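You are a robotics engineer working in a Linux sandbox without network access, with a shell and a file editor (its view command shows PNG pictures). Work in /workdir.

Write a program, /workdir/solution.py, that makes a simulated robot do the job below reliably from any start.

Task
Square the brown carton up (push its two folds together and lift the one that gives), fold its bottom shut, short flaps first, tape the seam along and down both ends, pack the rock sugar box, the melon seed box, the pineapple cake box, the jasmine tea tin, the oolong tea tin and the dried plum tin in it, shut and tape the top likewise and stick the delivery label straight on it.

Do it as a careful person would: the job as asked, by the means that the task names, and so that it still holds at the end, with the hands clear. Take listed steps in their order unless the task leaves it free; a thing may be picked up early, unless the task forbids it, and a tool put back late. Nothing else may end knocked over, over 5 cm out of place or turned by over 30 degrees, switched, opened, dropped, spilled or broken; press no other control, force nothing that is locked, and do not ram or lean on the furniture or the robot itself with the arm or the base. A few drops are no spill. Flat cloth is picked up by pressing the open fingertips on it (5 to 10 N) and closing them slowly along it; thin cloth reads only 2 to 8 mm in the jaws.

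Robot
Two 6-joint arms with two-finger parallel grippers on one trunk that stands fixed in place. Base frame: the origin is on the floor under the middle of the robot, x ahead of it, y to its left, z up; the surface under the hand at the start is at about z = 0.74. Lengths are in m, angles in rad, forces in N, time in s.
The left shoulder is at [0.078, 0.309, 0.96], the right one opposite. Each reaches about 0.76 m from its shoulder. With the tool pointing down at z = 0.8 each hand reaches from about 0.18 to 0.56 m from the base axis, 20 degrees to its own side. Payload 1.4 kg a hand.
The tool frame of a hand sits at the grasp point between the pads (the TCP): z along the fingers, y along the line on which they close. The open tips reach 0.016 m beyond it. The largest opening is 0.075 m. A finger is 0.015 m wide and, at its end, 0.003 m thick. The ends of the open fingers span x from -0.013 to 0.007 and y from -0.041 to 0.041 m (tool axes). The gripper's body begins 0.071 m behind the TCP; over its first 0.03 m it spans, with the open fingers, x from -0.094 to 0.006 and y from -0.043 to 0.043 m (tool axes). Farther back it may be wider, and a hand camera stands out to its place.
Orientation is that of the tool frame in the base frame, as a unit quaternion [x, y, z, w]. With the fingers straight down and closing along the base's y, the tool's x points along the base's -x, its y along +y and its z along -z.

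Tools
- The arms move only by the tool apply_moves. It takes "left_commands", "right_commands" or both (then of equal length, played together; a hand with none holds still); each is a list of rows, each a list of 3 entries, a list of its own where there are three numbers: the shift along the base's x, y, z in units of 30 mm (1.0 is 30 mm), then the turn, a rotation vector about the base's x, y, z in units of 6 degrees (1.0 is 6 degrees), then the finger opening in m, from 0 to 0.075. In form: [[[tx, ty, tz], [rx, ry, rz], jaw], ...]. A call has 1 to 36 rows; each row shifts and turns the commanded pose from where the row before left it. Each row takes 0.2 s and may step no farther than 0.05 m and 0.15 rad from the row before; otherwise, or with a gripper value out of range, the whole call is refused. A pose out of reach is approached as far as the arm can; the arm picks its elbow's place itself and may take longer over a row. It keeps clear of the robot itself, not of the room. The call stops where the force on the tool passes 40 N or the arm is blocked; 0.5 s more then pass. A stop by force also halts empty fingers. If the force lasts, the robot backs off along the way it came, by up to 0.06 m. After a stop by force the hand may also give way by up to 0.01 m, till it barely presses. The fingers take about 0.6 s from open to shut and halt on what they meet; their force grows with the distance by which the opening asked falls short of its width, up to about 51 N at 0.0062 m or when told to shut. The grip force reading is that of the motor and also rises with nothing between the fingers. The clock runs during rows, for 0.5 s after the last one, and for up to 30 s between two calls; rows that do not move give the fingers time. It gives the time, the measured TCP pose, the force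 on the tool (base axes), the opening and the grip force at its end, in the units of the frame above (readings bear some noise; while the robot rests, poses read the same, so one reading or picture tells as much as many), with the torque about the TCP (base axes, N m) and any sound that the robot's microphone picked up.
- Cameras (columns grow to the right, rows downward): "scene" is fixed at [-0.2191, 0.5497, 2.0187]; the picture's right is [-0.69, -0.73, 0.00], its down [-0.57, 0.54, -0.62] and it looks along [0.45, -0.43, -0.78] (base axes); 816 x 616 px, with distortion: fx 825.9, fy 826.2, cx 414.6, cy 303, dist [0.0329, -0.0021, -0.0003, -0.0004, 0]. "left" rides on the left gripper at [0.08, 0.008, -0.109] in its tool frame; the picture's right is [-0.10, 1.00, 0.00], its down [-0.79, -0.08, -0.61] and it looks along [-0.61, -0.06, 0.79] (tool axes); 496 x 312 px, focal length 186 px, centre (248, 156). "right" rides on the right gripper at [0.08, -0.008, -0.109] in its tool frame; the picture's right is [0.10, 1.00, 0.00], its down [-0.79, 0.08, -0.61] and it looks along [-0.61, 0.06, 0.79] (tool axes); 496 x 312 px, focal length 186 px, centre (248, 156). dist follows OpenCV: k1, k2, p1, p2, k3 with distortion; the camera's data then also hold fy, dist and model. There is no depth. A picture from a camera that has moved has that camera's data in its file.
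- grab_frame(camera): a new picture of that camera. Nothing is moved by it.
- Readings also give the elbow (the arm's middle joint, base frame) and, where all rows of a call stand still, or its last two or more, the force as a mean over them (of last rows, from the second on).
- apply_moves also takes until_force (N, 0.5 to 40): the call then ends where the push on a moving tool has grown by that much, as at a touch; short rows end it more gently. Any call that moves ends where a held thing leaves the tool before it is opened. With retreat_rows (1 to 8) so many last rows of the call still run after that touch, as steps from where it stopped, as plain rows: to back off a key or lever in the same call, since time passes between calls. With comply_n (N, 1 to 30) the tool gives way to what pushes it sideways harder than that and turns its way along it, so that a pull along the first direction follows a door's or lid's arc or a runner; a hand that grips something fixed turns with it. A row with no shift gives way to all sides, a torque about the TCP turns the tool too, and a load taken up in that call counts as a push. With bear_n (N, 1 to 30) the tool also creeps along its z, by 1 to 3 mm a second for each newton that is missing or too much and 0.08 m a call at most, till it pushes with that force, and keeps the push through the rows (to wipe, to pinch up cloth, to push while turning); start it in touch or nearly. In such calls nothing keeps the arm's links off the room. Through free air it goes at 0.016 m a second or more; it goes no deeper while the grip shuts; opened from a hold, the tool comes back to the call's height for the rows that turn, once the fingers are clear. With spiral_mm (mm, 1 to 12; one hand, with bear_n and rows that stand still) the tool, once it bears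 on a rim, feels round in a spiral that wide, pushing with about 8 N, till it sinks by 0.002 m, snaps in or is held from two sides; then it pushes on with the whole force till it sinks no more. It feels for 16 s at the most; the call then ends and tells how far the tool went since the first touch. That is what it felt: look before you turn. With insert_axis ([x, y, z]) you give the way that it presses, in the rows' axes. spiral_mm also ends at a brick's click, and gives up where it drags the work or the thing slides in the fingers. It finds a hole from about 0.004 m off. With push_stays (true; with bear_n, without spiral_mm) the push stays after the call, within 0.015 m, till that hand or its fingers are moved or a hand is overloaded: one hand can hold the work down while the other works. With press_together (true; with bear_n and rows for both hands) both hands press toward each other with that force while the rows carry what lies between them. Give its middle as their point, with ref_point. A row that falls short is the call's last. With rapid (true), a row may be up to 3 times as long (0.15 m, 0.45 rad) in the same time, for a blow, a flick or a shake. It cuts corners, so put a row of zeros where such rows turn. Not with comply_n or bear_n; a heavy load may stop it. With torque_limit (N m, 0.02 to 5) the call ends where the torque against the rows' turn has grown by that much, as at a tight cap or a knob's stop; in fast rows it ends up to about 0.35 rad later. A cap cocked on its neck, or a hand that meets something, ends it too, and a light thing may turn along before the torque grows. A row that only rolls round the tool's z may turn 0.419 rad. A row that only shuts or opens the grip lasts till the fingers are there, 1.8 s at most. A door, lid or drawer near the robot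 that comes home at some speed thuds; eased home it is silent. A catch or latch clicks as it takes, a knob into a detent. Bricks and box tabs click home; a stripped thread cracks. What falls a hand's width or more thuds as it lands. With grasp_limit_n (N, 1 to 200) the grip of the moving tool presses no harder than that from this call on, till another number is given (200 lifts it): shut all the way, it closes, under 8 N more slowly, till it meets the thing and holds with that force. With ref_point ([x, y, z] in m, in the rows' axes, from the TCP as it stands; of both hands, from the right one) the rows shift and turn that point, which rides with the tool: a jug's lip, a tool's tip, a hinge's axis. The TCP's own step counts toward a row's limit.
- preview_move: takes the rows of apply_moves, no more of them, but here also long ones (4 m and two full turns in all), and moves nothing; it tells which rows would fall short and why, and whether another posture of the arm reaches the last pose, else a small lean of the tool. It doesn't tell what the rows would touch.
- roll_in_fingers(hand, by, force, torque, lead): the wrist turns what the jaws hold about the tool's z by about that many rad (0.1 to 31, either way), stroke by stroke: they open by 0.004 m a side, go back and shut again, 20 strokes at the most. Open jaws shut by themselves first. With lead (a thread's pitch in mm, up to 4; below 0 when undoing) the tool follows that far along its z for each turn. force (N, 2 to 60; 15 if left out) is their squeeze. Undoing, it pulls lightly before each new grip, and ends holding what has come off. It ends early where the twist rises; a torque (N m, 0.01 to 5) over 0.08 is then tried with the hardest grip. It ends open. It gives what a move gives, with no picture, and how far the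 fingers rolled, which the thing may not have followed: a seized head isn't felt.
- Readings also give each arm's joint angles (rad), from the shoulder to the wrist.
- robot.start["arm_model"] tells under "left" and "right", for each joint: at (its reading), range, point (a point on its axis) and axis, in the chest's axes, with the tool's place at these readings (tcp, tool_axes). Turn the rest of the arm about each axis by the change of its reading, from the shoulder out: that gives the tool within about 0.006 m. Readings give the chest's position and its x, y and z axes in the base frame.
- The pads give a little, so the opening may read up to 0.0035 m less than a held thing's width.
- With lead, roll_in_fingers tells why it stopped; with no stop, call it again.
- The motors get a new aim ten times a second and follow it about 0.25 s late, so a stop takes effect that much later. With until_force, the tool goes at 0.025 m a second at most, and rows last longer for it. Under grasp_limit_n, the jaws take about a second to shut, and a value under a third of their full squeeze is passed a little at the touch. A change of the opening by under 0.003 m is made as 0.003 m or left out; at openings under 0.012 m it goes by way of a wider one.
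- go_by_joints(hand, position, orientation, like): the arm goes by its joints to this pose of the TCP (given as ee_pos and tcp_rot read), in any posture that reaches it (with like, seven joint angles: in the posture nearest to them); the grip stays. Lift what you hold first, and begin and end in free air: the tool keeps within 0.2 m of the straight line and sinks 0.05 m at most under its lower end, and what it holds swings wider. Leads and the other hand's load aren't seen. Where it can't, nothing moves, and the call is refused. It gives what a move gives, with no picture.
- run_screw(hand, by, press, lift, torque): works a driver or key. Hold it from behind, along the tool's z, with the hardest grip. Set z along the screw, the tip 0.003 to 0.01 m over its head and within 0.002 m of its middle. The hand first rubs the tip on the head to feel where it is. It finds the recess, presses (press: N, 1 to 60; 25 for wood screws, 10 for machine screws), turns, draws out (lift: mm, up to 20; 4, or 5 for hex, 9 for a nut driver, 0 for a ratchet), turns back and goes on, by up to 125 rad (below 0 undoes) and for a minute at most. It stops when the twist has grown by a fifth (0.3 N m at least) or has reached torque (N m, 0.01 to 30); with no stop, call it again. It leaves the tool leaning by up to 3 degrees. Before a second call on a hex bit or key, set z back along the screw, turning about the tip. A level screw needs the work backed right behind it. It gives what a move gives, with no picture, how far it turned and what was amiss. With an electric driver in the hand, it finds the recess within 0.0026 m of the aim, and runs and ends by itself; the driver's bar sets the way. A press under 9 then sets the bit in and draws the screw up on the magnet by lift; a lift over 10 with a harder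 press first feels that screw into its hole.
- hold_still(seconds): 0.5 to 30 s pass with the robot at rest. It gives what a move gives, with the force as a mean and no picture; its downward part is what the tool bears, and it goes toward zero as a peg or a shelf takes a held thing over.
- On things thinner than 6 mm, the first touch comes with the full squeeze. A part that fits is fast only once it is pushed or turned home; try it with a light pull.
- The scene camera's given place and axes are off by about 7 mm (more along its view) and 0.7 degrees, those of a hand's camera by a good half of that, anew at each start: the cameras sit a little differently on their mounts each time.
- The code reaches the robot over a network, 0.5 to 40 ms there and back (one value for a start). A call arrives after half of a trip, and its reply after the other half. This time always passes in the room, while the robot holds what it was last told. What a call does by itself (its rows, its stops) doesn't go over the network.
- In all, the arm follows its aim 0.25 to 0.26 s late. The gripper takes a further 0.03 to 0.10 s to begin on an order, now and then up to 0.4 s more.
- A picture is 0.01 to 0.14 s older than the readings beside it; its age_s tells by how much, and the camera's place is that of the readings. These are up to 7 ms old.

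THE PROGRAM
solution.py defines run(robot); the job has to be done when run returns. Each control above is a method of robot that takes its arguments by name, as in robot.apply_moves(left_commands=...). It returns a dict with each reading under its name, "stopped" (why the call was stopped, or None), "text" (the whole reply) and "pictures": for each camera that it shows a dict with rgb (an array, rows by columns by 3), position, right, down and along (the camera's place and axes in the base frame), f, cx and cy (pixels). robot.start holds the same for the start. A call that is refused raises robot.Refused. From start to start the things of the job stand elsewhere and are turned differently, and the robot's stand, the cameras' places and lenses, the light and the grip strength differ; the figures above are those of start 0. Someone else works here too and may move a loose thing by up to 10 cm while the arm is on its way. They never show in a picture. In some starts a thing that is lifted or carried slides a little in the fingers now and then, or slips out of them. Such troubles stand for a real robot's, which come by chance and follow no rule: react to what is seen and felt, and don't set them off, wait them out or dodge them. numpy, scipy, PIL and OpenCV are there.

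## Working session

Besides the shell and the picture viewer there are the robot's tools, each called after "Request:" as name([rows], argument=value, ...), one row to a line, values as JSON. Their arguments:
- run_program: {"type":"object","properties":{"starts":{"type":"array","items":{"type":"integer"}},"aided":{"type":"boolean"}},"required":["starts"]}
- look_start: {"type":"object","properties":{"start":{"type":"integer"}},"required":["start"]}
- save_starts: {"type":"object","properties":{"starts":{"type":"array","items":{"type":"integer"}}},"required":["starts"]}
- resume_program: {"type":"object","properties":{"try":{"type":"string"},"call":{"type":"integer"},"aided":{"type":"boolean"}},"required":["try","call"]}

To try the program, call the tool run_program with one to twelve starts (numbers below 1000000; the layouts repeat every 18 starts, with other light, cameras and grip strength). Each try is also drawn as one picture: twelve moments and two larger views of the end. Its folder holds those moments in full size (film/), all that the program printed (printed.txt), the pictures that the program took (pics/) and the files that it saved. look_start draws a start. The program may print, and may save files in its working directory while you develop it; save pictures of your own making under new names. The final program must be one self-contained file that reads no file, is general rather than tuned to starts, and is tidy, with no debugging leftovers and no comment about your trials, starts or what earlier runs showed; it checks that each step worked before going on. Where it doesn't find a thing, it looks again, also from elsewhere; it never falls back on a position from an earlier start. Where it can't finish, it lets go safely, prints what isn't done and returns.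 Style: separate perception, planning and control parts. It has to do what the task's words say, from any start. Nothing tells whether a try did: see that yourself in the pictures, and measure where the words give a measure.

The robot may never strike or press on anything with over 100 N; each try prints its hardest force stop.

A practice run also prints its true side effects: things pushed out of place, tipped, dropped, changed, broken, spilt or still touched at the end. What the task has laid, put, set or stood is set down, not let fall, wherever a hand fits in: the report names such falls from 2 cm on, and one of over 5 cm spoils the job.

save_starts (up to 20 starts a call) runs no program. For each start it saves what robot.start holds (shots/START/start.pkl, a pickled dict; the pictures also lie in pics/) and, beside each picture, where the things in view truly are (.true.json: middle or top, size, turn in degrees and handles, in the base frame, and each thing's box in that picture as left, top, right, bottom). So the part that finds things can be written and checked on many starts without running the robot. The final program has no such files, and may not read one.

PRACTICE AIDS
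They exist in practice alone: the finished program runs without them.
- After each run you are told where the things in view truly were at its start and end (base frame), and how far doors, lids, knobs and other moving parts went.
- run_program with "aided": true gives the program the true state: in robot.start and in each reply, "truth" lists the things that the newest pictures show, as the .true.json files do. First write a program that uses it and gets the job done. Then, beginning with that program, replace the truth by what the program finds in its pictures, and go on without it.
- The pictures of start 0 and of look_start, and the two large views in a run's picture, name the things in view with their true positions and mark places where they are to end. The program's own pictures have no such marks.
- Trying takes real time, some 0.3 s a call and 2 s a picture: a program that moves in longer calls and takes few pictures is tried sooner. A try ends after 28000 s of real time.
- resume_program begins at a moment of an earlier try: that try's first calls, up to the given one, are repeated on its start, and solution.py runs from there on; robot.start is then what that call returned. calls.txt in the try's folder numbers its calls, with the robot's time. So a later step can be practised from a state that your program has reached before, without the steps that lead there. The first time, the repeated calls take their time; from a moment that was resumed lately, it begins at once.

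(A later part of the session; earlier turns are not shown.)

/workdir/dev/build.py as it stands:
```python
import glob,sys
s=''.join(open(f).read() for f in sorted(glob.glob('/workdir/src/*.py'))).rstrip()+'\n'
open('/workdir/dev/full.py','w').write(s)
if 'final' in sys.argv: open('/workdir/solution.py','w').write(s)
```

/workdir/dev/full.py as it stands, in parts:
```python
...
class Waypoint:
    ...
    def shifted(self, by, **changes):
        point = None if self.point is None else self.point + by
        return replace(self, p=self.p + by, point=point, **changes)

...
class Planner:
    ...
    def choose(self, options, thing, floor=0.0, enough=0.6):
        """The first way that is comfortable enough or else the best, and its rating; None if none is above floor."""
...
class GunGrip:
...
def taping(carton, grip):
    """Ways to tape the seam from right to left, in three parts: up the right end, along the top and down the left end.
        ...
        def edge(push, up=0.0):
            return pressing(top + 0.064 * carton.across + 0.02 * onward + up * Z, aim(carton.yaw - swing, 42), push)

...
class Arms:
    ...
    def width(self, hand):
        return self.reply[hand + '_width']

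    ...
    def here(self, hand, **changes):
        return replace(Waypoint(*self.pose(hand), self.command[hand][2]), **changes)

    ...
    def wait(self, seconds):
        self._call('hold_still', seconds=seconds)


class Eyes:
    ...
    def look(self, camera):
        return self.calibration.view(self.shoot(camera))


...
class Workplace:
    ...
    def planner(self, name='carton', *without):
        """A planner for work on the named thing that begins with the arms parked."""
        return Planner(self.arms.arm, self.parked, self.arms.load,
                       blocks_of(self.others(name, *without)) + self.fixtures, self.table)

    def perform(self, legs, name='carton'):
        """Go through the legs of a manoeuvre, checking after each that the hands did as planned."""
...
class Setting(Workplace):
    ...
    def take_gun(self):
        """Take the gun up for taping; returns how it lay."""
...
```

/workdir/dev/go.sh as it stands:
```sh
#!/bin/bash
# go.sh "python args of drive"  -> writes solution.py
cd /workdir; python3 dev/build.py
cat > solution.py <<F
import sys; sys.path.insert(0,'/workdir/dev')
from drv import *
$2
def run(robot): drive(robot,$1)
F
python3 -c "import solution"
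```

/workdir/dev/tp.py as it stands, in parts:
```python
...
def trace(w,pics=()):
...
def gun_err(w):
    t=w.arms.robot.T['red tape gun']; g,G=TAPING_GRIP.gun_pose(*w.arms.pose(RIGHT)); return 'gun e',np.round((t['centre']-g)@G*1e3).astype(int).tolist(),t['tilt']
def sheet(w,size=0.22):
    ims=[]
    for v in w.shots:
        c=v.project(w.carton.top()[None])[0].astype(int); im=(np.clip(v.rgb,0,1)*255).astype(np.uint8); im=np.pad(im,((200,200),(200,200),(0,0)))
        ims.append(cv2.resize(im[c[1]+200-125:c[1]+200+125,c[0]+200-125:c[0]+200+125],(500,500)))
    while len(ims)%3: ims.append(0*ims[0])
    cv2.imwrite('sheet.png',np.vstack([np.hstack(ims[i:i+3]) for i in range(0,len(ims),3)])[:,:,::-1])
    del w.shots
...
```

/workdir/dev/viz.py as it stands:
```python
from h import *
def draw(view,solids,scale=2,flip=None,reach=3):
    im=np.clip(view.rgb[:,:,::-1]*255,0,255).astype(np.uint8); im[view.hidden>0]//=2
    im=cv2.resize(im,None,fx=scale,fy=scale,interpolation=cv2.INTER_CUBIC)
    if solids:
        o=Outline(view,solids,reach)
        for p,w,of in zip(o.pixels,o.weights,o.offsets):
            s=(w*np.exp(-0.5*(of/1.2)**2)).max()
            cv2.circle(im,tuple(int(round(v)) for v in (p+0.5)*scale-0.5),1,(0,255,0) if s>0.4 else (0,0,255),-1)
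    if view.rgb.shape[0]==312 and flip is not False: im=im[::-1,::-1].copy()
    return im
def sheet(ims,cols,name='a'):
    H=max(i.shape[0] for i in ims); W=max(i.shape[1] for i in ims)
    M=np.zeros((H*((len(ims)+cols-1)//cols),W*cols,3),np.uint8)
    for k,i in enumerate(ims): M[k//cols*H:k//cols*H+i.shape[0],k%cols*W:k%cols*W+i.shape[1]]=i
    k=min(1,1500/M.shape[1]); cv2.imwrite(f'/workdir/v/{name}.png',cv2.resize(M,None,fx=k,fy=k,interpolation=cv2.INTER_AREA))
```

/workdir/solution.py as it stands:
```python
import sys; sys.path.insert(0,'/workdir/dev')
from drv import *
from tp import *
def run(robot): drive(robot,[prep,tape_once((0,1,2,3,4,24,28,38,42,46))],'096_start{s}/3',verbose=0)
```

```bash
cd /workdir; for s in 38 42; do echo == $s; grep -n -i -E "left the tool|slid|slip" runs/096_start$s/calls.txt runs/096_start$s/printed.txt runs/096_start$s/log.txt | cut -c1-260 | head -8; done; cat runs/096_start42/log.txt | cut -c1-200; cat runs/096_start38/log.txt | cut -c1-200; sed -n 1,200p dev/drv.py | cut -c1-200
```

```text
== 38
runs/096_start38/log.txt:54:Trying again: stopped in row 29 (right hand): the held thing left the tool.
== 42
runs/096_start42/printed.txt:1:TROUBLE in 4 stopped in row 7 (right hand): the held thing left the tool | by_joints:2301 < travel_to:2403 < travel:2406 < perform:2431 < manoeuvre:2447 < tape:2699 call 319 recovered at [230, 282]
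runs/096_start42/log.txt:66:TROUBLE in 4 stopped in row 7 (right hand): the held thing left the tool | by_joints:2301 < travel_to:2403 < travel:2406 < perform:2431 < manoeuvre:2447 < tape:2699 call 319
0 survey call 33 cpu 19 cart(-1,-4,-0) gun(-1,-1,0) feed(-3,-1,-0) rock(-3,1,-1) melo(-2,0,-0) pine(-3,0,0) jasm(-3,-0,0) drie(-2,-1,0) oolo(-4,-1,0)
   4 [ 433 -184  742] y-96 t0 sh2 B 0 -1 0 0 T 0 -1 0 0 l e[  0  10 -11] F[ 0 -2 -4] r e[-7 -3 -2] F[ 0 -4 -8]
   saw [ 429 -185  740] y-95 sh0  | true [ 432 -183  742] y-96 t0 sh2 B 0 -0 0 0 T 0 -0 0 0
   3 [ 426 -162  743] y-101 t1 sh59 B 0 -0 0 0 T 0 -0 0 0 l e[-7  9 -7] F[ 0 -5 -4] r e[-27 -19 -14] F[ 2  8 -9]
   4 [ 436 -167  742] y-95 t0 sh19 B 0 -0 0 0 T 0 -0 1 0 l e[-7  9 -7] F[ 1 -4 -4] r e[-3 -1 -1] F[-1  0  0]
   6 [ 436 -167  742] y-95 t0 sh19 B 0 -0 0 0 T 0 -0 1 0 r e[ 1 -2  2] F[0 0 0]
   7 [ 436 -168  743] y-96 t1 sh90 B 0 -0 0 0 T 0 -0 1 0 l e[-6  9 -7] F[ 1 -3 -4] r e[-13  -7  -2] F[  1   5 -14]
   9 [ 435 -188  742] y-96 t0 sh89 B 0 -0 0 0 T 0 -0 1 0 r e[-9 -8  2] F[  2   3 -11]
   10 [ 430 -196  742] y-96 t0 sh92 B 0 -0 0 0 T 0 -0 1 0 r e[-3  0 -3] F[0 0 0]
   saw [ 427 -200  742] y-96 sh93 -0 1 -4 -0 | true [ 430 -196  742] y-96 t0 sh92 B 0 -0 1 0 T 0 -0 1 0
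1 square_up call 69 cpu 8 [ 430 -196  742] y-96 t0 sh92 B 0 -0 1 0 T 0 -0 1 0
   4 [ 330 -187  866] y-90 t90 sh84 B 0 -0 1 0 T 0 -0 1 0 l e[-13  -6   4] F[ 2 -8 -1] r e[-2  4  7] F[ 2  7 -2]
   saw [ 328 -187  866] y-90 sh83 -2 -1 1 -2 | true [ 331 -187  866] y-90 t90 sh84 B 0 -0 1 0 T 0 -0 1 2
2 stand_up call 85 cpu 1 [ 331 -187  866] y-90 t90 sh84 B 0 -0 1 0 T 0 -0 1 2
   3 [ 309 -145  867] y-88 t90 sh83 B 0 -0 1 0 T 0 -0 0 2 l e[-1 -2 -2] F[0 1 0]
   saw [ 305 -145  866] y-88 sh82 -2 -0 1 -1 | true [ 308 -145  866] y-88 t90 sh83 B 0 -0 1 0 T 0 -0 0 2
   5 [ 301 -146  866] y-88 t90 sh84 B 0 -0 0 0 T 0 -0 0 2 r e[-1 -2  2] F[0 1 0]
   7 [ 303 -145  866] y-88 t90 sh88 B 0 86 0 -2 T 0 -0 -1 2 r e[-2 -1  0] F[0 0 0]
   saw [ 300 -149  866] y-88 sh87 -3 87 0 -3 | true [ 303 -145  866] y-88 t90 sh88 B 0 86 0 -2 T 0 -0 -1 2
   5 [ 301 -145  866] y-89 t90 sh88 B 0 86 -1 -1 T 0 -0 -0 2 l e[-2  1  3] F[ 1  1 -1]
   7 [ 303 -145  866] y-89 t90 sh92 B 90 86 -1 -1 T 0 -0 -0 2 l e[ 1 -2 -5] F[1 0 1]
   saw [ 300 -148  866] y-89 sh92 80 85 -1 -3 | true [ 302 -145  866] y-89 t90 sh92 B 90 86 -1 -1 T 0 -0 -1 2
3 fold_short_flaps call 132 cpu 3 [ 302 -145  866] y-89 t90 sh92 B 90 86 -1 -1 T 0 -0 -1 2
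   5 [ 295 -142  866] y-89 t90 sh90 B 90 95 -1 -2 T 0 -0 -1 2 r e[-4 -4  0] F[ 0  0 -1]
   6 [ 296 -142  867] y-89 t90 sh90 B 90 95 -1 -1 T 0 -0 -1 2 l e[1 1 0] F[ 0 -2 -9]
   7 [ 296 -142  866] y-89 t90 sh90 B 90 95 -1 9 T 0 -0 -1 2 l e[0 1 0] F[ 1 -2 -6]
   8 [ 297 -142  866] y-89 t90 sh90 B 90 95 -1 20 T 0 -0 -1 2 l e[-2  1  0] F[ 0 -2 -7]
   9 [ 297 -142  866] y-89 t90 sh90 B 90 95 -1 35 T 0 -0 -1 2 l e[-3  0 -1] F[ 0 -1 -6]
   10 [ 298 -142  866] y-90 t90 sh90 B 90 95 -1 49 T 0 -0 -1 2 l e[-4  0 -2] F[ 1 -3 -6]
   11 [ 298 -142  866] y-90 t90 sh91 B 90 95 -1 64 T 0 -0 -1 2 l e[-4  0 -4] F[ 0  0 -4]
   12 [ 298 -142  866] y-90 t90 sh90 B 90 96 -1 74 T 0 -0 -1 2 l e[-5 -1 -5] F[ 1 -1 -5]
   13 [ 298 -141  866] y-90 t90 sh89 B 90 96 -1 46 T 0 -0 -1 2 l e[-3 -3 -1] F[-1  2 -1]
   15 [ 298 -142  866] y-90 t90 sh89 B 90 96 -1 41 T 0 -0 -1 2 l e[-3 -1 -5] F[0 0 1]
   saw [ 296 -144  866] y-89 sh89 76 91 -3 41 | true [ 297 -142  866] y-90 t90 sh89 B 90 87 -1 41 T 0 -0 -1 2
   4 [ 294 -142  866] y-89 t90 sh89 B 90 87 -1 41 T 0 -0 -0 2 l e[-2  1 -1] F[-1 -1 -6]
   5 [ 294 -142  866] y-89 t90 sh90 B 90 86 9 41 T 0 -0 -0 2 l e[-1  0 -1] F[ 1 -2 -4]
   6 [ 293 -142  866] y-89 t90 sh90 B 90 86 19 41 T 0 -0 -0 2 l e[-1  0 -1] F[-1  0 -6]
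   7 [ 292 -142  866] y-89 t90 sh90 B 90 86 34 40 T 0 -0 -0 2 l e[ 0  0 -1] F[-1 -1 -6]
   8 [ 291 -143  866] y-89 t90 sh90 B 90 86 49 40 T 0 -0 -0 2 l e[ 1  0 -3] F[-1 -2 -5]
   9 [ 291 -143  866] y-88 t90 sh89 B 90 88 64 40 T 0 -0 -0 2 l e[ 1 -1 -4] F[-1  0 -3]
   10 [ 290 -143  866] y-88 t90 sh89 B 90 88 74 40 T 0 -0 -0 2 l e[ 2  0 -5] F[ 0  0 -3]
   11 [ 290 -143  866] y-89 t90 sh90 B 90 86 45 40 T 0 -0 -0 2 l e[ 0 -1 -2] F[1 0 0]
   13 [ 290 -143  866] y-89 t90 sh90 B 90 86 41 40 T 0 -0 -0 2 l e[-1 -1 -3] F[1 1 1]
   saw [ 288 -145  866] y-89 sh89 73 88 40 40 | true [ 290 -143  866] y-89 t90 sh90 B 90 86 41 40 T 0 -0 2 2
   3 [ 387 -222  866] y-40 t90 sh90 B 90 86 41 40 T 0 -0 2 2 l e[ 3 -4  9] F[ 2 -2  0] r e[-3  1  1] F[-1  3  1]
   saw [ 386 -225  866] y-41 sh91 85 85 43 41 | true [ 387 -222  866] y-40 t90 sh90 B 90 86 41 40 T 0 -0 0 2
   3 [ 387 -222  866] y-40 t90 sh90 B 90 86 41 40 T 0 -0 0 2 r e[-1 -1 -1] F[1 1 0]
   3 [ 387 -222  866] y-40 t90 sh90 B 90 86 41 40 T 0 -0 0 2 r e[-1 -2  0] F[-1  2  1]
   3 [ 399 -201  866] y-44 t90 sh89 B 90 87 49 40 T 0 -0 0 2 l e[-14  -2  -6] F[  1   1 -10]
   at leg 4 of 15 [ 397 -192  866] y-43 t90 sh92 B 91 88 41 40 T 0 -0 0 2 [-16.  -4. -13.] [-5.  0. -1.] 0.0502 0.0217
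Trying again: the tape does not come off the roll.
   recover at call 230 [ 396 -193  866] y-43 t90 sh92 B 90 88 39 40 T 0 -0 0 2
   saw [ 393 -192  866] y-43 sh92 85 84 40 40 | true [ 396 -193  866] y-43 t90 sh92 B 90 88 39 40 T 0 -0 -0 1
   3 [ 389 -203  867] y-42 t90 sh90 B 90 86 39 40 T 0 -0 -0 1 l e[ 5 -3  8] F[ 4 -5 -1] r e[-3  1  0] F[-2  2  1]
   saw [ 388 -206  866] y-42 sh91 86 85 40 40 | true [ 389 -203  866] y-42 t90 sh90 B 90 86 39 40 T 0 -0 0 1
   3 [ 389 -203  866] y-42 t90 sh90 B 90 86 39 40 T 0 -0 0 1 r e[-1 -1  0] F[ 1 -2  3]
   3 [ 400 -188  866] y-44 t90 sh89 B 90 87 55 41 T 0 -0 0 1 l e[-13  -3  -4] F[  2  -1 -12]
   at leg 4 of 15 [ 400 -188  866] y-44 t90 sh92 B 90 89 55 41 T 0 -0 0 1 [-14.  -4.  -4.] [-6.  2.  1.] 0.0498 0.0217
Trying again: the tape does not come off the roll.
   recover at call 282 [ 401 -188  866] y-44 t90 sh92 B 90 88 41 41 T 0 -0 0 1
   saw [ 398 -188  866] y-44 sh93 85 85 42 40 | true [ 401 -188  866] y-44 t90 sh92 B 90 88 41 41 T 0 -0 -1 1
   3 [ 390 -206  867] y-41 t90 sh90 B 90 86 41 41 T 0 -0 -1 1 l e[ 4 -6  8] F[ 2 -3  0] r e[-3  1 -1] F[-4  3  1]
   saw [ 385 -207  866] y-42 sh91 84 85 42 41 | true [ 386 -205  866] y-42 t90 sh90 B 90 86 41 41 T 0 -0 1 1
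   3 [ 386 -205  866] y-42 t90 sh90 B 90 86 41 41 T 0 -0 1 1 r e[-1 -1  0] F[ 1 -1  1]
   at leg 0 of 15 [ 386 -205  866] y-42 t90 sh90 B 90 86 41 41 T 0 -0 1 1 [ -71. -292. -201.] 0.0
TROUBLE in 4 stopped in row 7 (right hand): the held thing left the tool | by_joints:2301 < travel_to:2403 < travel:2406 < perform:2431 < manoeuvre:2447 < tape:2699 call 319
0 survey call 33 cpu 20 cart(-3,-1,1) gun(-4,2,0) rock(-3,2,-0) melo(-4,1,-0) pine(-6,1,-0) jasm(-3,2,0) oolo(-6,0,0) drie(-4,1,0) feed(-5,2,-0)
   4 [ 413 -278  744] y-102 t1 sh2 B 0 -1 0 0 T 0 -1 0 -0 l e[ 1  5 -1] F[-1 -1 -2] r e[-3 -2 -2] F[-1 -1 -6]
   saw [ 409 -278  740] y-100 sh0  | true [ 413 -278  742] y-101 t0 sh2 B 0 0 0 0 T 0 -1 0 -0
   3 [ 415 -271  743] y-102 t1 sh73 B 0 0 0 0 T 0 -1 0 -0 l e[-4  0 -1] F[-1 -3 -5] r e[-5 -2 -1] F[  2   5 -10]
   4 [ 415 -271  742] y-102 t0 sh25 B 0 0 0 0 T 0 -1 0 -0 l e[-4  0 -1] F[-1 -3 -7] r e[-2  3  0] F[ 2 -2  0]
   6 [ 415 -271  742] y-102 t0 sh20 B 0 0 0 0 T 0 -1 0 -0 r e[1 0 2] F[0 0 0]
   7 [ 415 -272  743] y-102 t1 sh96 B 0 0 0 0 T 0 -1 0 -0 l e[-3  0 -2] F[ 1 -1 -4] r e[-2 -3  0] F[  0   2 -14]
   9 [ 410 -280  742] y-101 t0 sh135 B 0 0 0 0 T 0 -1 0 -0 r e[-6 -4  3] F[  2   3 -13]
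   10 [ 408 -283  742] y-101 t0 sh92 B 0 0 0 0 T 0 -1 0 -0 r e[-1  3 -4] F[ 0 -1  0]
   saw [ 404 -283  742] y-101 sh93 0 -1 -4 -2 | true [ 408 -283  742] y-101 t0 sh92 B 0 0 0 0 T 0 0 0 -0
1 square_up call 70 cpu 18 [ 408 -283  742] y-101 t0 sh92 B 0 0 0 0 T 0 0 0 -0
   4 [ 265 -255  862] y-95 t89 sh86 B 0 0 0 0 T -0 0 0 -0 l e[-20  -1   4] F[ 2 -9 -2] r e[-7  7  3] F[ 3  7 -3]
   saw [ 259 -254  866] y-94 sh85 1 -1 -1 1 | true [ 263 -256  862] y-94 t88 sh85 B 0 0 0 0 T -0 0 0 2
2 stand_up call 86 cpu 1 [ 263 -256  862] y-94 t88 sh85 B 0 0 0 0 T -0 0 0 2
   3 [ 276 -212  868] y-89 t90 sh80 B 0 0 -1 0 T -0 0 -2 2 l e[-1 -2  0] F[1 0 0]
   saw [ 272 -209  866] y-88 sh79 0 0 1 -3 | true [ 277 -213  866] y-88 t90 sh80 B 0 0 -1 0 T -0 0 -1 2
   5 [ 270 -213  866] y-87 t90 sh80 B 0 0 -0 0 T -0 0 -0 2 r e[-1  1 -3] F[ 0  0 -1]
   7 [ 271 -210  863] y-87 t89 sh88 B 0 84 2 -2 T -0 0 -6 2 r e[-2  4 -4] F[0 0 1]
   saw [ 262 -207  866] y-88 sh87 -2 85 0 -1 | true [ 267 -209  862] y-88 t88 sh88 B 0 84 1 -1 T -0 0 -6 2
   5 [ 266 -209  862] y-88 t88 sh88 B 0 84 1 -1 T -0 0 -2 2 l e[2 1 2] F[ 0 -1  0]
   7 [ 266 -208  862] y-87 t88 sh92 B 96 84 1 -1 T -1 0 -2 2 l e[ 2  2 -7] F[ 2 -1  1]
   saw [ 266 -210  866] y-87 sh93 90 90 -3 1 | true [ 266 -208  862] y-87 t88 sh92 B 96 84 1 -1 T -1 -0 -2 2
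3 fold_short_flaps call 133 cpu 3 [ 266 -208  862] y-87 t88 sh92 B 96 84 1 -1 T -1 -0 -2 2
   5 [ 264 -208  862] y-87 t88 sh91 B 96 97 1 0 T -1 -0 -2 2 r e[-2  2 -5] F[-2  0 -2]
   6 [ 264 -208  863] y-87 t89 sh91 B 96 98 1 -1 T -1 -0 -2 2 l e[ 0  2 -4] F[ 1 -2 -4]
   7 [ 265 -208  862] y-87 t88 sh92 B 96 98 1 8 T -1 -0 -2 2 l e[ 1  1 -4] F[-1  0 -7]
   8 [ 265 -208  862] y-87 t88 sh92 B 96 98 1 17 T -1 -0 -2 2 l e[ 1  1 -3] F[ 0 -1 -6]
   9 [ 265 -208  862] y-87 t88 sh92 B 96 98 1 32 T -1 -0 -2 2 l e[ 1  1 -3] F[ 0  1 -7]
   10 [ 265 -208  862] y-87 t88 sh92 B 96 98 1 47 T -1 -0 -2 2 l e[ 0  0 -2] F[ 0  1 -5]
   11 [ 265 -208  862] y-87 t88 sh92 B 96 98 1 62 T -1 -0 -2 2 l e[ 0  0 -3] F[ 0  0 -4]
   12 [ 265 -208  862] y-87 t88 sh92 B 96 98 1 73 T -1 -0 -2 2 l e[ 0 -1 -3] F[ 0  0 -6]
   13 [ 265 -208  862] y-87 t88 sh91 B 96 98 1 45 T -1 -0 -2 2 l e[ 1  0 -1] F[0 0 0]
   15 [ 265 -208  862] y-87 t88 sh91 B 96 98 1 40 T -1 -0 -2 2 l e[ 0 -1 -5] F[0 1 1]
   saw [ 262 -205  866] y-87 sh91 90 86 -2 42 | true [ 265 -208  862] y-87 t88 sh91 B 96 84 1 40 T -1 -1 -2 2
   3 [ 335 -229  868] y-55 t90 sh91 B 96 84 -2 39 T -1 -1 -1 2 l e[-2  0  6] F[ 1 -2  0]
   saw [ 331 -227  866] y-55 sh91 89 85 0 38 | true [ 336 -230  866] y-55 t90 sh91 B 96 84 -2 39 T -1 -0 -1 2
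   3 [ 348 -229  867] y-54 t90 sh91 B 96 84 0 39 T -1 -0 -1 2 r e[-1  1 -4] F[1 0 1]
   saw [ 344 -226  866] y-55 sh91 89 87 1 39 | true [ 348 -229  866] y-54 t90 sh91 B 96 84 0 39 T -1 -0 -1 2
   4 [ 344 -232  866] y-54 t90 sh92 B 96 84 0 39 T -0 -0 -1 2 l e[ 0  1 -3] F[ 2 -3 -5]
   5 [ 345 -234  866] y-54 t90 sh92 B 96 84 10 39 T -0 -0 -1 2 l e[ 0 -1 -2] F[-1  1 -6]
   6 [ 345 -233  867] y-54 t90 sh91 B 96 84 19 38 T -0 -0 -1 2 l e[-1 -1 -2] F[ 1  0 -4]
   7 [ 345 -233  866] y-54 t90 sh90 B 96 85 34 37 T -0 -0 -1 2 l e[ 0  0 -3] F[ 2 -2 -5]
   8 [ 346 -233  866] y-54 t90 sh90 B 96 87 49 37 T -0 -0 -1 2 l e[ 0 -1 -4] F[-1  1 -5]
   9 [ 346 -233  866] y-54 t90 sh90 B 96 88 64 37 T -0 -0 -1 2 l e[ 1 -1 -4] F[ 2 -1 -7]
   10 [ 346 -233  866] y-54 t90 sh90 B 96 89 74 37 T -0 -0 -1 2 l e[ 1 -1 -4] F[ 0  1 -5]
   11 [ 346 -233  867] y-54 t90 sh89 B 96 86 45 37 T -0 -0 -1 2 l e[ 1 -1 -1] F[-1  0  0]
   13 [ 346 -233  866] y-54 t90 sh89 B 96 86 41 37 T -0 -0 -1 2 l e[ 1  0 -4] F[0 0 2]
   saw [ 342 -230  866] y-54 sh89 89 86 41 37 | true [ 346 -233  866] y-54 t90 sh89 B 96 86 41 37 T -0 -0 -0 2
   3 [ 337 -214  867] y-50 t90 sh90 B 96 86 41 37 T -0 -0 -0 2 l e[ 3 -4  7] F[ 2 -2  0] r e[-2  3 -4] F[-5  5  0]
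   saw [ 330 -210  866] y-51 sh89 89 86 41 36 | true [ 334 -212  866] y-50 t90 sh90 B 96 86 41 37 T -0 -0 -0 2
   3 [ 334 -212  866] y-50 t90 sh90 B 96 86 41 37 T -0 -0 -0 2 r e[6 0 8] F[-3  0 -6]
   3 [ 334 -212  866] y-50 t90 sh90 B 96 86 41 37 T -0 -0 -0 2 r e[0 1 0] F[-1  1 -1]
   at leg 0 of 15 [ 315 -191  866] y-52 t90 sh90 B 95 86 41 37 T -0 1 -0 2 [-0.  4. 24.] 0.0
Trying again: stopped in row 29 (right hand): the held thing left the tool.
   recover at call 238 [ 315 -191  866] y-52 t90 sh90 B 95 86 41 37 T -0 1 -0 2
   saw [ 311 -188  866] y-52 sh89 88 86 40 36 | true [ 315 -191  866] y-52 t90 sh90 B 95 86 41 37 T -0 1 -0 2
   3 [ 336 -215  867] y-50 t90 sh90 B 95 86 41 37 T -0 1 -0 2 l e[ 2 -4  9] F[ 4 -4  0] r e[-3  2 -1] F[-2  2  0]
   saw [ 331 -212  866] y-50 sh89 87 86 40 36 | true [ 335 -214  866] y-50 t90 sh90 B 95 86 41 37 T -0 1 -0 2
Trying again: no way to take the tape gun.
   recover at call 259 [ 335 -214  866] y-50 t90 sh90 B 95 86 41 37 T -0 1 -0 2
   saw [ 331 -212  866] y-50 sh90 87 86 40 36 | true [ 335 -214  866] y-50 t90 sh90 B 95 86 41 37 T -0 1 -0 2
TROUBLE in 4 no way to take the tape gun | gun_staging:1908 < take_gun:2656 < tape:2696 call 270
"""drive the job's steps with checkpoints"""
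from h import *
from cal import errs
def tstate(w):
    t=w.arms.robot.T; c=t.get('brown carton')
    if not c: return ''
    g=lambda n:t.get('brown carton '+n,{}).get('now',-1)
    return f"{np.round(np.array(c['centre'])*1e3).astype(int)} y{c['yaw']:.0f} t{c['tilt']} sh{g('left wall'):.0f} "+' '.join(e[0].upper()+''.join(f" {g(s+' '+e+' flap'):.0f}" for s in('left','right',
def belief(c):
    return f"{np.round(c.wall(NEAR)[0]*1e3).astype(int) if isinstance(c,Carton) else np.round((c.place-0.075*heading(c.yaw))*1e3).astype(int)} y{c.yaw:.0f} sh{c.shear:.0f} "+(' '.join(f'{v:.0f}' for v
def instrument(w,verbose):
    perform,inspect=w.perform,w.inspect
    def p(legs,name='carton'):
        for i,leg in enumerate(legs):
            try: perform([leg],name)
            except Trouble: print('   at leg',i,'of',len(legs),tstate(w),*[((w.arms.pose(h)[0]-c[-1].p)*1e3).round() for h,c in leg.chains.items()],*[w.arms.width(h) for h in leg.chains]); raise
            if verbose and leg.speed and (verbose>1 or leg.after or leg.sound): print('  ',i,tstate(w),*[f"{h[0]} e{((w.arms.pose(h)[0]-c[-1].p)*1e3).round().astype(int)} F{w.arms.force(h).round().ast
    def ins(*a,**k):
        c=inspect(*a,**k)
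        if verbose: print('   saw',belief(c),'| true',tstate(w))
        return c
    w.perform,w.inspect=p,ins
def save(w,name):
    keep={k:w.__dict__.pop(k) for k in ('perform','inspect','recover')}
    import io,contextlib
    with contextlib.redirect_stdout(io.StringIO()): wsave(w,name)
    w.__dict__.update(keep)
ALL='survey square_up stand_up fold_short_flaps tape turn_over pack fold_short_flaps tape put_gun_home stick_label let_go'.split()
def where(e): return ' < '.join(f'{f.name}:{f.lineno}' for f in traceback.extract_tb(e.__traceback__)[:0:-1] if 'full' in f.filename and f.name not in ('attempt','_play','follow','_call'))
def drive(robot,steps,start=None,verbose=1,tries=1,quiet=False):
    """steps: a list, or the index in ALL to go on from. Checkpoints are named by index then."""
    import contextlib
    if start and '{s}' in start: start=start.format(s=__import__('os').getcwd().split('start')[-1])
    w=wload(robot,start) if start else Job(Rec(robot)); watch(w); instrument(w,verbose)
    todo=[(str(i),s) for i,s in enumerate(ALL)][steps:] if isinstance(steps,int) else [((s if isinstance(s,str) else s.__name__).replace(' ','_'),s) for s in steps]
    log=open('log.txt','w',buffering=1) if quiet else sys.stdout; end='DONE'; again=[]
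    recover=w.recover
    def rec():
        again.append(w.arms.robot.n); print('   recover at call',w.arms.robot.n,tstate(w)); recover()
    w.recover=rec
    with contextlib.redirect_stdout(log):
      try:
        for name,step in todo:
            t0=time.process_time()
            if isinstance(step,str): n,*a=step.split(); w.attempt(getattr(w,n),*a,tries=tries)
            else: step(w,w.arms)
            save(w,name)
            print(name,step if isinstance(step,str) else '','call',w.arms.robot.n,f'cpu {time.process_time()-t0:.0f}',errs(w.things,w.arms.robot.T) if step=='survey' else tstate(w))
      except Trouble as e: end=f'TROUBLE in {name} {e} | {where(e)} call {w.arms.robot.n}'; save(w,'trouble')
      except Exception: end=''.join(traceback.format_exc().splitlines(True)[-4:])[-500:]+f' call {w.arms.robot.n}'; save(w,'trouble')
      finally: dump(w)
      if quiet: print(end)
    print(end,'recovered at',again)
```

```bash
cd /workdir; cat src/e_travel.py src/b_arm.py
```

```text
# ======================================================================================
# Planning: free ways
# ======================================================================================

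ROBOT_BODY = [standing_block(vec(0, 0), (0.31, 0.82, 0.9), foot=0), replace(MAST, half=MAST.half + 0.01), HEAD]
PARKED = vec(-0.55, -0.35, 1.55, 1.3, math.pi / 2, 0)
TRAVEL_MARGIN = 0.03


class Trouble(Exception):
    """A step didn't go as it should."""


def apart(balls, others):
    return (np.linalg.norm(balls[:, None, :3] - others[:, :3], axis=-1) - balls[:, 3:] - others[:, 3]).min()


def allowed(balls, others):
    """How far a commanded posture is from being refused for coming near the robot's trunk or its other arm."""
    balls = balls[:-4]
    return min((ROBOT_BODY[0].distance(balls[:, :3]) - balls[:, 3]).min() - 0.014, apart(balls, others) + 0.008)


class Space:
    """What one arm has to keep clear of; its fingers and its load may touch the work."""

    def __init__(self, arm, blocks, others=None, load=None, work=()):
        self.arm, self.others, self.load, self.work = arm, others, load, len(work)
        blocks = [*work, *blocks, *ROBOT_BODY]
        self.middles = np.array([b.middle for b in blocks])
        self.halves = np.array([b.half for b in blocks])
        self.axes = np.array([b.axes for b in blocks])
        self.rounds = np.array([[b.is_round] for b in blocks])

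    def clearance(self, q, jaw, fingers=True):
        """Least distance of the arm from anything; the fingers may be left out where they are to touch."""
        balls = self.arm.balls(q, jaw, self.load)[:-4]
        points, radii = balls[:, :3], balls[:, 3]
        gaps = box_distance((points[None] - self.middles[:, None]) @ self.axes, self.halves[:, None], self.rounds) - radii
        gaps[:self.work, :BOTH_FINGERS] = gaps[:self.work, BOTH_FINGERS + len(PALM_BALLS):-9] = 1
        heights = points[:, 2] - radii - TABLE
        heights[CAMERA_BALL] += 0.01    # the camera is flatter than its ball
        least = np.vstack([gaps, heights])[:, 0 if fingers else TIP_BALLS:].min()
        least = min(least, (np.linalg.norm(points[:-3] - arm_base(self.arm.hand), axis=1) - radii[:-3]).min() - 0.082)
        return least if self.others is None else min(least, apart(balls, self.others))


def plan_travel(space, start, goal, jaw):
    """Joint postures from start to goal, with clear straight joint moves between them."""
    arm = space.arm
    ends = [(q, space.clearance(q, jaw) - 0.003) for q in (start, goal)]

    def is_clear(q):
        needed = min(TRAVEL_MARGIN, *(c + 0.04 * np.abs(q - end).max() for end, c in ends))
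        return space.clearance(q, jaw) >= needed

    def is_free(a, b):
        steps = int(np.abs((b - a) * vec(1, 1, 1, 0.6, 0.6, 0.5)).max() / 0.025) + 2
        order = sorted(range(1, steps), key=lambda i: -(i & -i))
        return all(is_clear(a + (b - a) * i / steps) for i in order)

    if is_free(start, goal):
        return [start, goal]
    nodes = [start, goal, PARKED]
    for q in (start, goal):
        p, R = arm.pose(q)
        for back, up in ((0.04, 0), (0.08, 0), (0, 0.05), (0.04, 0.05), (0, 0.11), (0.08, 0.1), (0.04, 0.18)):
            via, room = arm.joints(p - back * R[:, 2] + up * Z, R)
            if room > 0.02:
                nodes.append(via)
        nodes += [q - vec(0, lift, 0, 0, 0, 0) for lift in (0.15, 0.35, 0.7)]
    chance = np.random.default_rng(0)
    blocked, free = {(0, 1), (1, 0)}, set()
    for spread in (0.0, 0.2, 0.35, 0.6):
        for _ in range(40 if spread else 0):
            q = start + (goal - start) * chance.choice([0, 1, chance.random()]) + chance.normal(0, spread, 6)
            nodes.append(np.clip(q - vec(0, spread, 0, 0, 0, 0), JOINT_MIN + 0.2, JOINT_MAX - 0.2))
        nodes[2:] = [q for q in nodes[2:] if is_clear(q) and arm.joints(*arm.pose(q))[1] > 0]
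        for _ in range(400):
            way = shortest_way(nodes, blocked)
            if way is None:
                break
            for a, b in zip(way, way[1:]):
                if (a, b) not in free and not is_free(nodes[a], nodes[b]):
                    blocked |= {(a, b), (b, a)}
                    break
                free.add((a, b))
            else:
                return [nodes[i] for i in way]
    raise Trouble(f'no free way for the {arm.hand} arm')


def shortest_way(nodes, blocked):
    """Indices of the shortest chain from node 0 to node 1 that uses no blocked pair."""
    nodes = np.array(nodes)
    lengths = np.linalg.norm(nodes[:, None] - nodes, axis=-1) + 0.1
    queue, done = [(0.0, 0.0, [0])], set()
    while queue:
        _, cost, way = heapq.heappop(queue)
        last = way[-1]
        if last == 1:
            return way
        if last not in done:
            done.add(last)
            for i in range(len(nodes)):
                if i not in done and (last, i) not in blocked:
                    total = cost + lengths[last, i]
                    heapq.heappush(queue, (total + lengths[i, 1], total, way + [i]))
    return None


def merit(space, waypoints, fingers=False):
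    """How comfortable a chain of waypoints is, in joint room and clearance; below 0 it can't be done."""
    worst = 1.0
    for w in waypoints:
        worst = min(worst, space.arm.aims(w, space.load)[1] / 0.3)
        if worst < 0:
            break
        worst = min(worst, space.clearance(space.arm.joints(w.p, w.R)[0], w.jaw, fingers) / 0.02)
    return worst


def best_of(options, score, what):
    """The option with the highest score; the first among equals."""
    top, best = max(((score(option), option) for option in options), key=lambda pair: pair[0])
    if top < 0:
        raise Trouble(f'no way to {what}')
    return best


# ======================================================================================
# Planning: viewpoints
# ======================================================================================

SIGHT = vec(-sin(20), 0, cos(20))       # a line of sight of a hand's camera that passes clear of the fingers


def viewpoints(space, target, distances, pitches, rolls=(0,), step=30):
    """Comfortable postures from which the hand's camera looks at a target."""
    ahead = azimuth(target - arm_base(space.arm.hand))
    for distance, pitch, roll, swing in itertools.product(distances, pitches, rolls, range(-90, 91, step)):
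        R = aim(ahead + swing, pitch, roll)
        q, room = space.arm.joints(target - R @ (distance * SIGHT + CAMERA), R)
        if room > 0.12 and space.clearance(q, OPEN) > 0.025:
            yield q


def parking_posture(arm, scene, blocks):
    """A folded posture in which the arm hides least of the table from the scene camera."""
    spots = scene.project(np.array(list(itertools.product(np.arange(0.25, 0.7, 0.03), np.arange(-0.6, 0.3, 0.03), [0.8]))))

    def score(q):
        view = replace(scene, hidden=np.zeros_like(scene.hidden))
        view.hide_balls(arm.balls(q, OPEN))
        return view.is_open(spots).mean() - 0.02 * norm(q - PARKED) if Space(arm, blocks).clearance(q, OPEN) > 0.03 else -1

    return best_of((PARKED + vec(swing, -back, 0.6 * back, 0, 0, 0) for swing in (0, -0.35, -0.7, 0.4, 0.8)
                    for back in (0, 0.4)), score, 'park')


def watching(space, target, scene, start):
    """A near posture that looks at a target from another side than the scene camera, and leaves it in its view."""
    to_scene = unit(scene - target)

    def score(q):
        balls = space.arm.balls(q, OPEN)
        off_line = np.linalg.norm(np.cross(balls[:, :3] - target, to_scene), axis=1) - balls[:, 3]
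        p, R = space.arm.pose(q)
        return 10 * min(off_line.min(), 0.15) - max(0.5, unit(p + R @ CAMERA - target) @ to_scene) - 0.05 * norm(q - start)

    return max(viewpoints(space, target, (0.3, 0.37), (50, 70, 90), (-40, 0, 40)), key=score, default=None)


def facing_viewpoints(spaces, spots, facing, things):
    """Hands and postures from which their cameras see spots on a face, the best first."""
    target, options = spots.mean(axis=0), []
    for hand, space in spaces.items():
        for q in viewpoints(space, target, (0.26, 0.33, 0.4), (35, 55, 75, 95, 110), (-45, 0, 45)):
            p, R = space.arm.pose(q)
            eye = p + R @ CAMERA
            score = in_sight(eye, spots, facing, things).mean() * min(0.8, unit(eye - target) @ facing)
            options += [(score - 0.3 * norm(eye - target), hand, q)] * int(score > 0)
    return [option[1:] for option in sorted(options, key=lambda option: -option[0])]


def varied_viewpoints(space, targets):
    """A posture for each target, as unlike each other as can be."""
    chosen = []
    for target in targets:
        options = list(viewpoints(space, target, (0.28, 0.36, 0.45), (15, 35, 55, 75, 95), (-90, -45, 0, 45, 90)))
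        if options:
            def novelty(q):
                far = norm(space.arm.pose(q)[0] - target)
                return min([norm((q - other) * vec(2, 1, 1, 1, 1, 0.7)) for other in chosen] + [2.0]) - 4 * far
            chosen.append(max(options, key=novelty))
    return chosen


# ======================================================================================
# Models: the arms
# ======================================================================================

LEFT, RIGHT = 'left', 'right'
SIDE = {LEFT: 1, RIGHT: -1}
OTHER = {LEFT: RIGHT, RIGHT: LEFT}
OPEN = 0.075
TIP = vec(-0.003, 0, 0.016)                 # end of the fingers, in the tool frame
GRIPPING_PITCH = 54                         # from here on the fingers press with their rubber ends
CAMERA = vec(0.08, 0, -0.109)
WRIST_TO_TCP = vec(0.044, 0, 0.1664)
UPPER_ARM, FOREARM, WRIST_LINK = 0.264, vec(0.245, 0, 0.06), 0.074
FLANGE = np.array([[0, 0, 1], [0, 1, 0], [-1, 0, 0.0]])
JOINT_MIN = vec(-2.583, -1.536, 0.035, -1.536, 0.17, -2.059)   # joint 5 is kept off its singular ends
JOINT_MAX = vec(3.019, 2.059, 3.054, 1.536, 2.97, 2.059)
STIFFNESS = vec(80, 80, 80, 10, 10, 10)     # N m per radian
STALL = 0.15                                # an arm that trails its command this far is stopped as blocked
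HEAD = Block(vec(-0.005, 0, 1.495), vec(0.07, 0.105, 0.05), np.eye(3))
TRUNK = Block(vec(0, 0, 0.86), vec(0.15, 0.4, 0.04), np.eye(3))
MAST = Block(vec(-0.03, 0, 1.2), vec(0.03, 0.03, 0.3), np.eye(3))


def arm_base(hand):
    return vec(0.06, 0.3 * SIDE[hand], 0.96)


def ideal_chain(hand, q):
    """Joint places, joint axes, the axes of the forearm and the pose of the tool, as the robot reckons them."""
    s = SIDE[hand]
    A1 = from_rotvec(-s * q[0] * Z)
    A2 = A1 @ from_rotvec(q[1] * Y)
    A3 = A2 @ from_rotvec((q[2] - math.pi / 2) * Y)
    A4 = A3 @ from_rotvec(q[3] * Y)
    A5 = A4 @ from_rotvec(s * (q[4] - math.pi / 2) * Z)
    R = A5 @ from_rotvec(-s * q[5] * X) @ FLANGE
    shoulder = arm_base(hand) + 0.02 * A1[:, 0]
    elbow = shoulder + UPPER_ARM * A2[:, 2]
    bend = elbow + A3 @ FOREARM
    wrist = bend + WRIST_LINK * A4[:, 0]
    places = np.array([arm_base(hand), shoulder, elbow, bend, wrist, wrist])
    axes = np.array([-s * Z, A1[:, 1], A1[:, 1], A1[:, 1], s * A4[:, 2], -s * A5[:, 0]])
    return places, axes, A3, wrist + R @ WRIST_TO_TCP, R


def ideal_pose(hand, q):
    return ideal_chain(hand, q)[3:]


def ideal_joints(hand, p, R):
    """Joint angles for a tool pose, and how much farther the arm could stretch."""
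    s = SIDE[hand]
    w = p - R @ WRIST_TO_TCP - arm_base(hand)
    swing = math.atan2(w[1], w[0])
    A = from_rotvec(swing * Z)
    z = A.T @ R[:, 2]
    yaw = math.asin(min(1, max(-1, z[1])))
    pitch = math.atan2(-z[2], z[0])
    if pitch < -math.pi / 2:
        pitch += 2 * math.pi
    out = math.hypot(w[0], w[1]) - 0.02 - WRIST_LINK * math.cos(pitch)
    up = w[2] + WRIST_LINK * math.sin(pitch)
    span, lower = math.hypot(out, up), math.hypot(FOREARM[0], FOREARM[2])
    fold = math.acos(min(1, max(-1, (span ** 2 - UPPER_ARM ** 2 - lower ** 2) / (2 * UPPER_ARM * lower))))
    q2 = math.atan2(out, up) - math.atan2(lower * math.sin(fold), UPPER_ARM + lower * math.cos(fold))
    q3 = fold + math.atan2(FOREARM[2], FOREARM[0])
    B = (A @ from_rotvec(pitch * Y) @ from_rotvec(yaw * Z)).T @ R @ FLANGE.T
    q = vec(-s * swing, q2, q3, pitch - q2 - q3 + math.pi / 2, math.pi / 2 + s * yaw,
            -s * math.atan2(B[2, 1], B[1, 1]))
    return q, UPPER_ARM + lower - span


def joint_room(q):
    return min((q - JOINT_MIN).min(), (JOINT_MAX - q).min())


def sag(q):
    """How far the joints give under the arm's own weight without the motors reading it."""
    wrist = 1.1 * math.sin(q[1] + q[2] + q[3])
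    elbow = wrist + 4.9 * math.sin(q[1] + q[2] - 0.24)
    return vec(0, 0.0014 * (elbow + 9 * math.sin(q[1])), 0.0014 * elbow, 0.0096 * wrist, 0, 0)


FINGER_BALLS = np.array([[-0.003, 0.001, 0.012, 0.004], [-0.007, 0.003, -0.002, 0.007], [-0.003, 0.005, -0.022, 0.009],
                         [-0.025, 0.005, -0.016, 0.009], [-0.005, 0.009, -0.042, 0.011], [-0.03, 0.008, -0.038, 0.012],
                         [-0.055, 0.008, -0.037, 0.011]]
                        + [[x, 0.012, -0.06, 0.013] for x in (-0.005, -0.031, -0.057, -0.083)])
PALM_BALLS = np.array([[x, y, -0.088, 0.02] for x in (-0.076, -0.044, -0.012) for y in (-0.024, 0, 0.024)]
                      + [[-0.044, 0, -0.125, 0.034], [*CAMERA, 0.02], [0.045, 0, -0.125, 0.012],
                         [0.015, 0, -0.135, 0.012]])
TIP_BALLS, BOTH_FINGERS = 6, 2 * len(FINGER_BALLS)
CAMERA_BALL = BOTH_FINGERS + len(PALM_BALLS) - 3
FINGER_CORNERS = np.array([[x, y, 0.016] for x in (-0.013, 0.007) for y in (0, 0.003)]
                          + [[0.007, 0, -0.07], [0.007, 0.025, -0.07], [0.007, 0.025, -0.05], [-0.065, 0, -0.035],
                             [-0.065, 0.02, -0.05]])


def hand_balls(jaw):
    """The gripper as balls (x, y, z, radius) in the tool frame, the TIP_BALLS of the fingers' ends first."""
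    finger = FINGER_BALLS + vec(0, jaw / 2, 0, 0)
    return np.vstack([np.stack([finger, finger * vec(1, -1, 1, 1)], axis=1).reshape(-1, 4), PALM_BALLS])


class Arm:
    """An arm as it truly stands, in terms of the joint angles that its motors read.

    Its errors are six joint offsets and the shift of the tool in a middling posture.
    """

    def __init__(self, hand, errors=(0,) * 9):
        self.hand, self.offsets, self.shift = hand, vec(*errors[:6]), NONE
        middling = vec(0.38, 0.15 * SIDE[hand], 0.82)
        self.shift = middling + errors[6:9] - self.pose(ideal_joints(hand, middling, aim(0, 90))[0])[0]

    def chain(self, q):
        places, axes, forearm, p, R = ideal_chain(self.hand, q + self.offsets + sag(q))
        return places + self.shift, axes, forearm, p + self.shift, R

    def pose(self, q):
        return self.chain(q)[3:]

    def joints(self, p, R):
        """Joint angles for a tool pose, and the room left to the nearest limit (below 0: out of reach)."""
        q, stretch = ideal_joints(self.hand, p - self.shift, R)
        q = q - self.offsets - sag(q - self.offsets)
        return q, min(joint_room(q), 10 * stretch)

    def aims(self, waypoint, load=None):
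        """The joint aims that make the soft arm hold a waypoint, and the room left to their limits."""
        q, room = self.joints(waypoint.p, waypoint.R)
        pushes = [(waypoint.force, waypoint.p if waypoint.point is None else waypoint.point)]
        if load is not None:
            pushes.append((load.weight * Z, waypoint.p + waypoint.R @ load.centre))
        elif not waypoint.force.any() and not waypoint.torque.any():
            return q, room
        places, axes = self.chain(q)[:2]
        moments = sum(np.cross(point - places, force) for force, point in pushes) + waypoint.torque
        q = q + (axes * moments).sum(axis=1) / STIFFNESS
        return q, min(room, joint_room(q))

    def lead(self, waypoint):
        """How far the command has to lie beyond a waypoint for its force."""
        return norm(self.pose(self.aims(waypoint)[0])[0] - waypoint.p)

    def balls(self, q, jaw, load=None):
        """The gripper, what it holds and the links, as balls in the base frame."""
        (_, shoulder, elbow, bend, wrist, _), axes, forearm, p, R = self.chain(q)
        tool = hand_balls(jaw) if load is None else np.vstack([hand_balls(jaw), load.balls])
        root = elbow + FOREARM[2] * forearm[:, 2]
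        links = [[*(wrist + out * SIDE[self.hand] * axes[4]), 0.033] for out in (0, 0.045, 0.077)] + [[*bend, 0.045]]
        links += [[*(root + (bend - root) * t), 0.038] for t in (0.8, 0.6, 0.4, 0.2)] + [[*(root + elbow) / 2, 0.06]]
        links += [[*(shoulder + (elbow - shoulder) * t), 0.045] for t in (0.75, 0.5, 0.25)] + [[*shoulder, 0.06]]
        return np.vstack([np.column_stack([p + tool[:, :3] @ R.T, tool[:, 3]]), links])


@dataclass
class Load:
    """What a hand holds: its weight, centre of mass and balls, in the tool frame."""
    weight: float
    centre: np.ndarray
    balls: np.ndarray


@dataclass
class Waypoint:
    """Where the tool is to be, and the force (at a point) and torque that it is to exert there."""
    p: np.ndarray
    R: np.ndarray
    jaw: float = 0.0
    force: np.ndarray = field(default_factory=NONE.copy)
    point: np.ndarray = None
    torque: np.ndarray = field(default_factory=NONE.copy)

    def shifted(self, by, **changes):
        point = None if self.point is None else self.point + by
        return replace(self, p=self.p + by, point=point, **changes)

    def turned(self, Q, pivot, **changes):
        point = None if self.point is None else pivot + Q @ (self.point - pivot)
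        return replace(self, p=pivot + Q @ (self.p - pivot), R=Q @ self.R, point=point, **changes)


def fingertip(point, R, force=NONE, jaw=0.0):
    """Waypoint that has the end of the fingers at a point."""
    return Waypoint(point - R @ TIP, R, jaw, force, point)


def pressing(point, R, push, jaw=0.0):
    """Waypoint that has the lowest corner of the fingers bear down on a point."""
    return fingertip(point + 0.01 * abs(R[2, 0]) * Z, R, -push * Z, jaw)
```

```bash
cd /workdir
cat >> dev/tp.py <<'E'
def creep(w,a):
    w.gun=w.take_gun(); w.eyes.look(SCENE); print('lifted',gun_err(w),a.width(RIGHT),a.reply['right_gripper_force'])
    a.wait(4); w.eyes.look(SCENE); print('waited',gun_err(w),a.width(RIGHT))
    h=a.here(RIGHT)
    for sp in (0.1,0.22,0.22):
        a.go(RIGHT,h.shifted(0.06*Z),h,h.shifted(0.06*Z),h,speed=sp); w.eyes.look(SCENE); print('shaken',sp,gun_err(w),a.width(RIGHT))
def first_legs(n,pics):
    def exp(w,a):
        legs,_=w.planner().choose(taping(w.carton, TAPING_GRIP), w.carton); trace(w,pics)
        try: w.perform(legs[:n])
        finally: sheet(w); del a.follow
    return exp
E
dev/go.sh "[prep,creep,first_legs(4,(0,1,2,3,4))],'096_start{s}/3',verbose=0" "from tp import *"; grep -n "^3 " runs/096_start45/log.txt | cut -c1-100
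```

```text
23:3 fold_short_flaps call 130 cpu 2 [ 321 -164  866] y-88 t90 sh92 B 93 82 1 -1 T 1 0 -1 1
```

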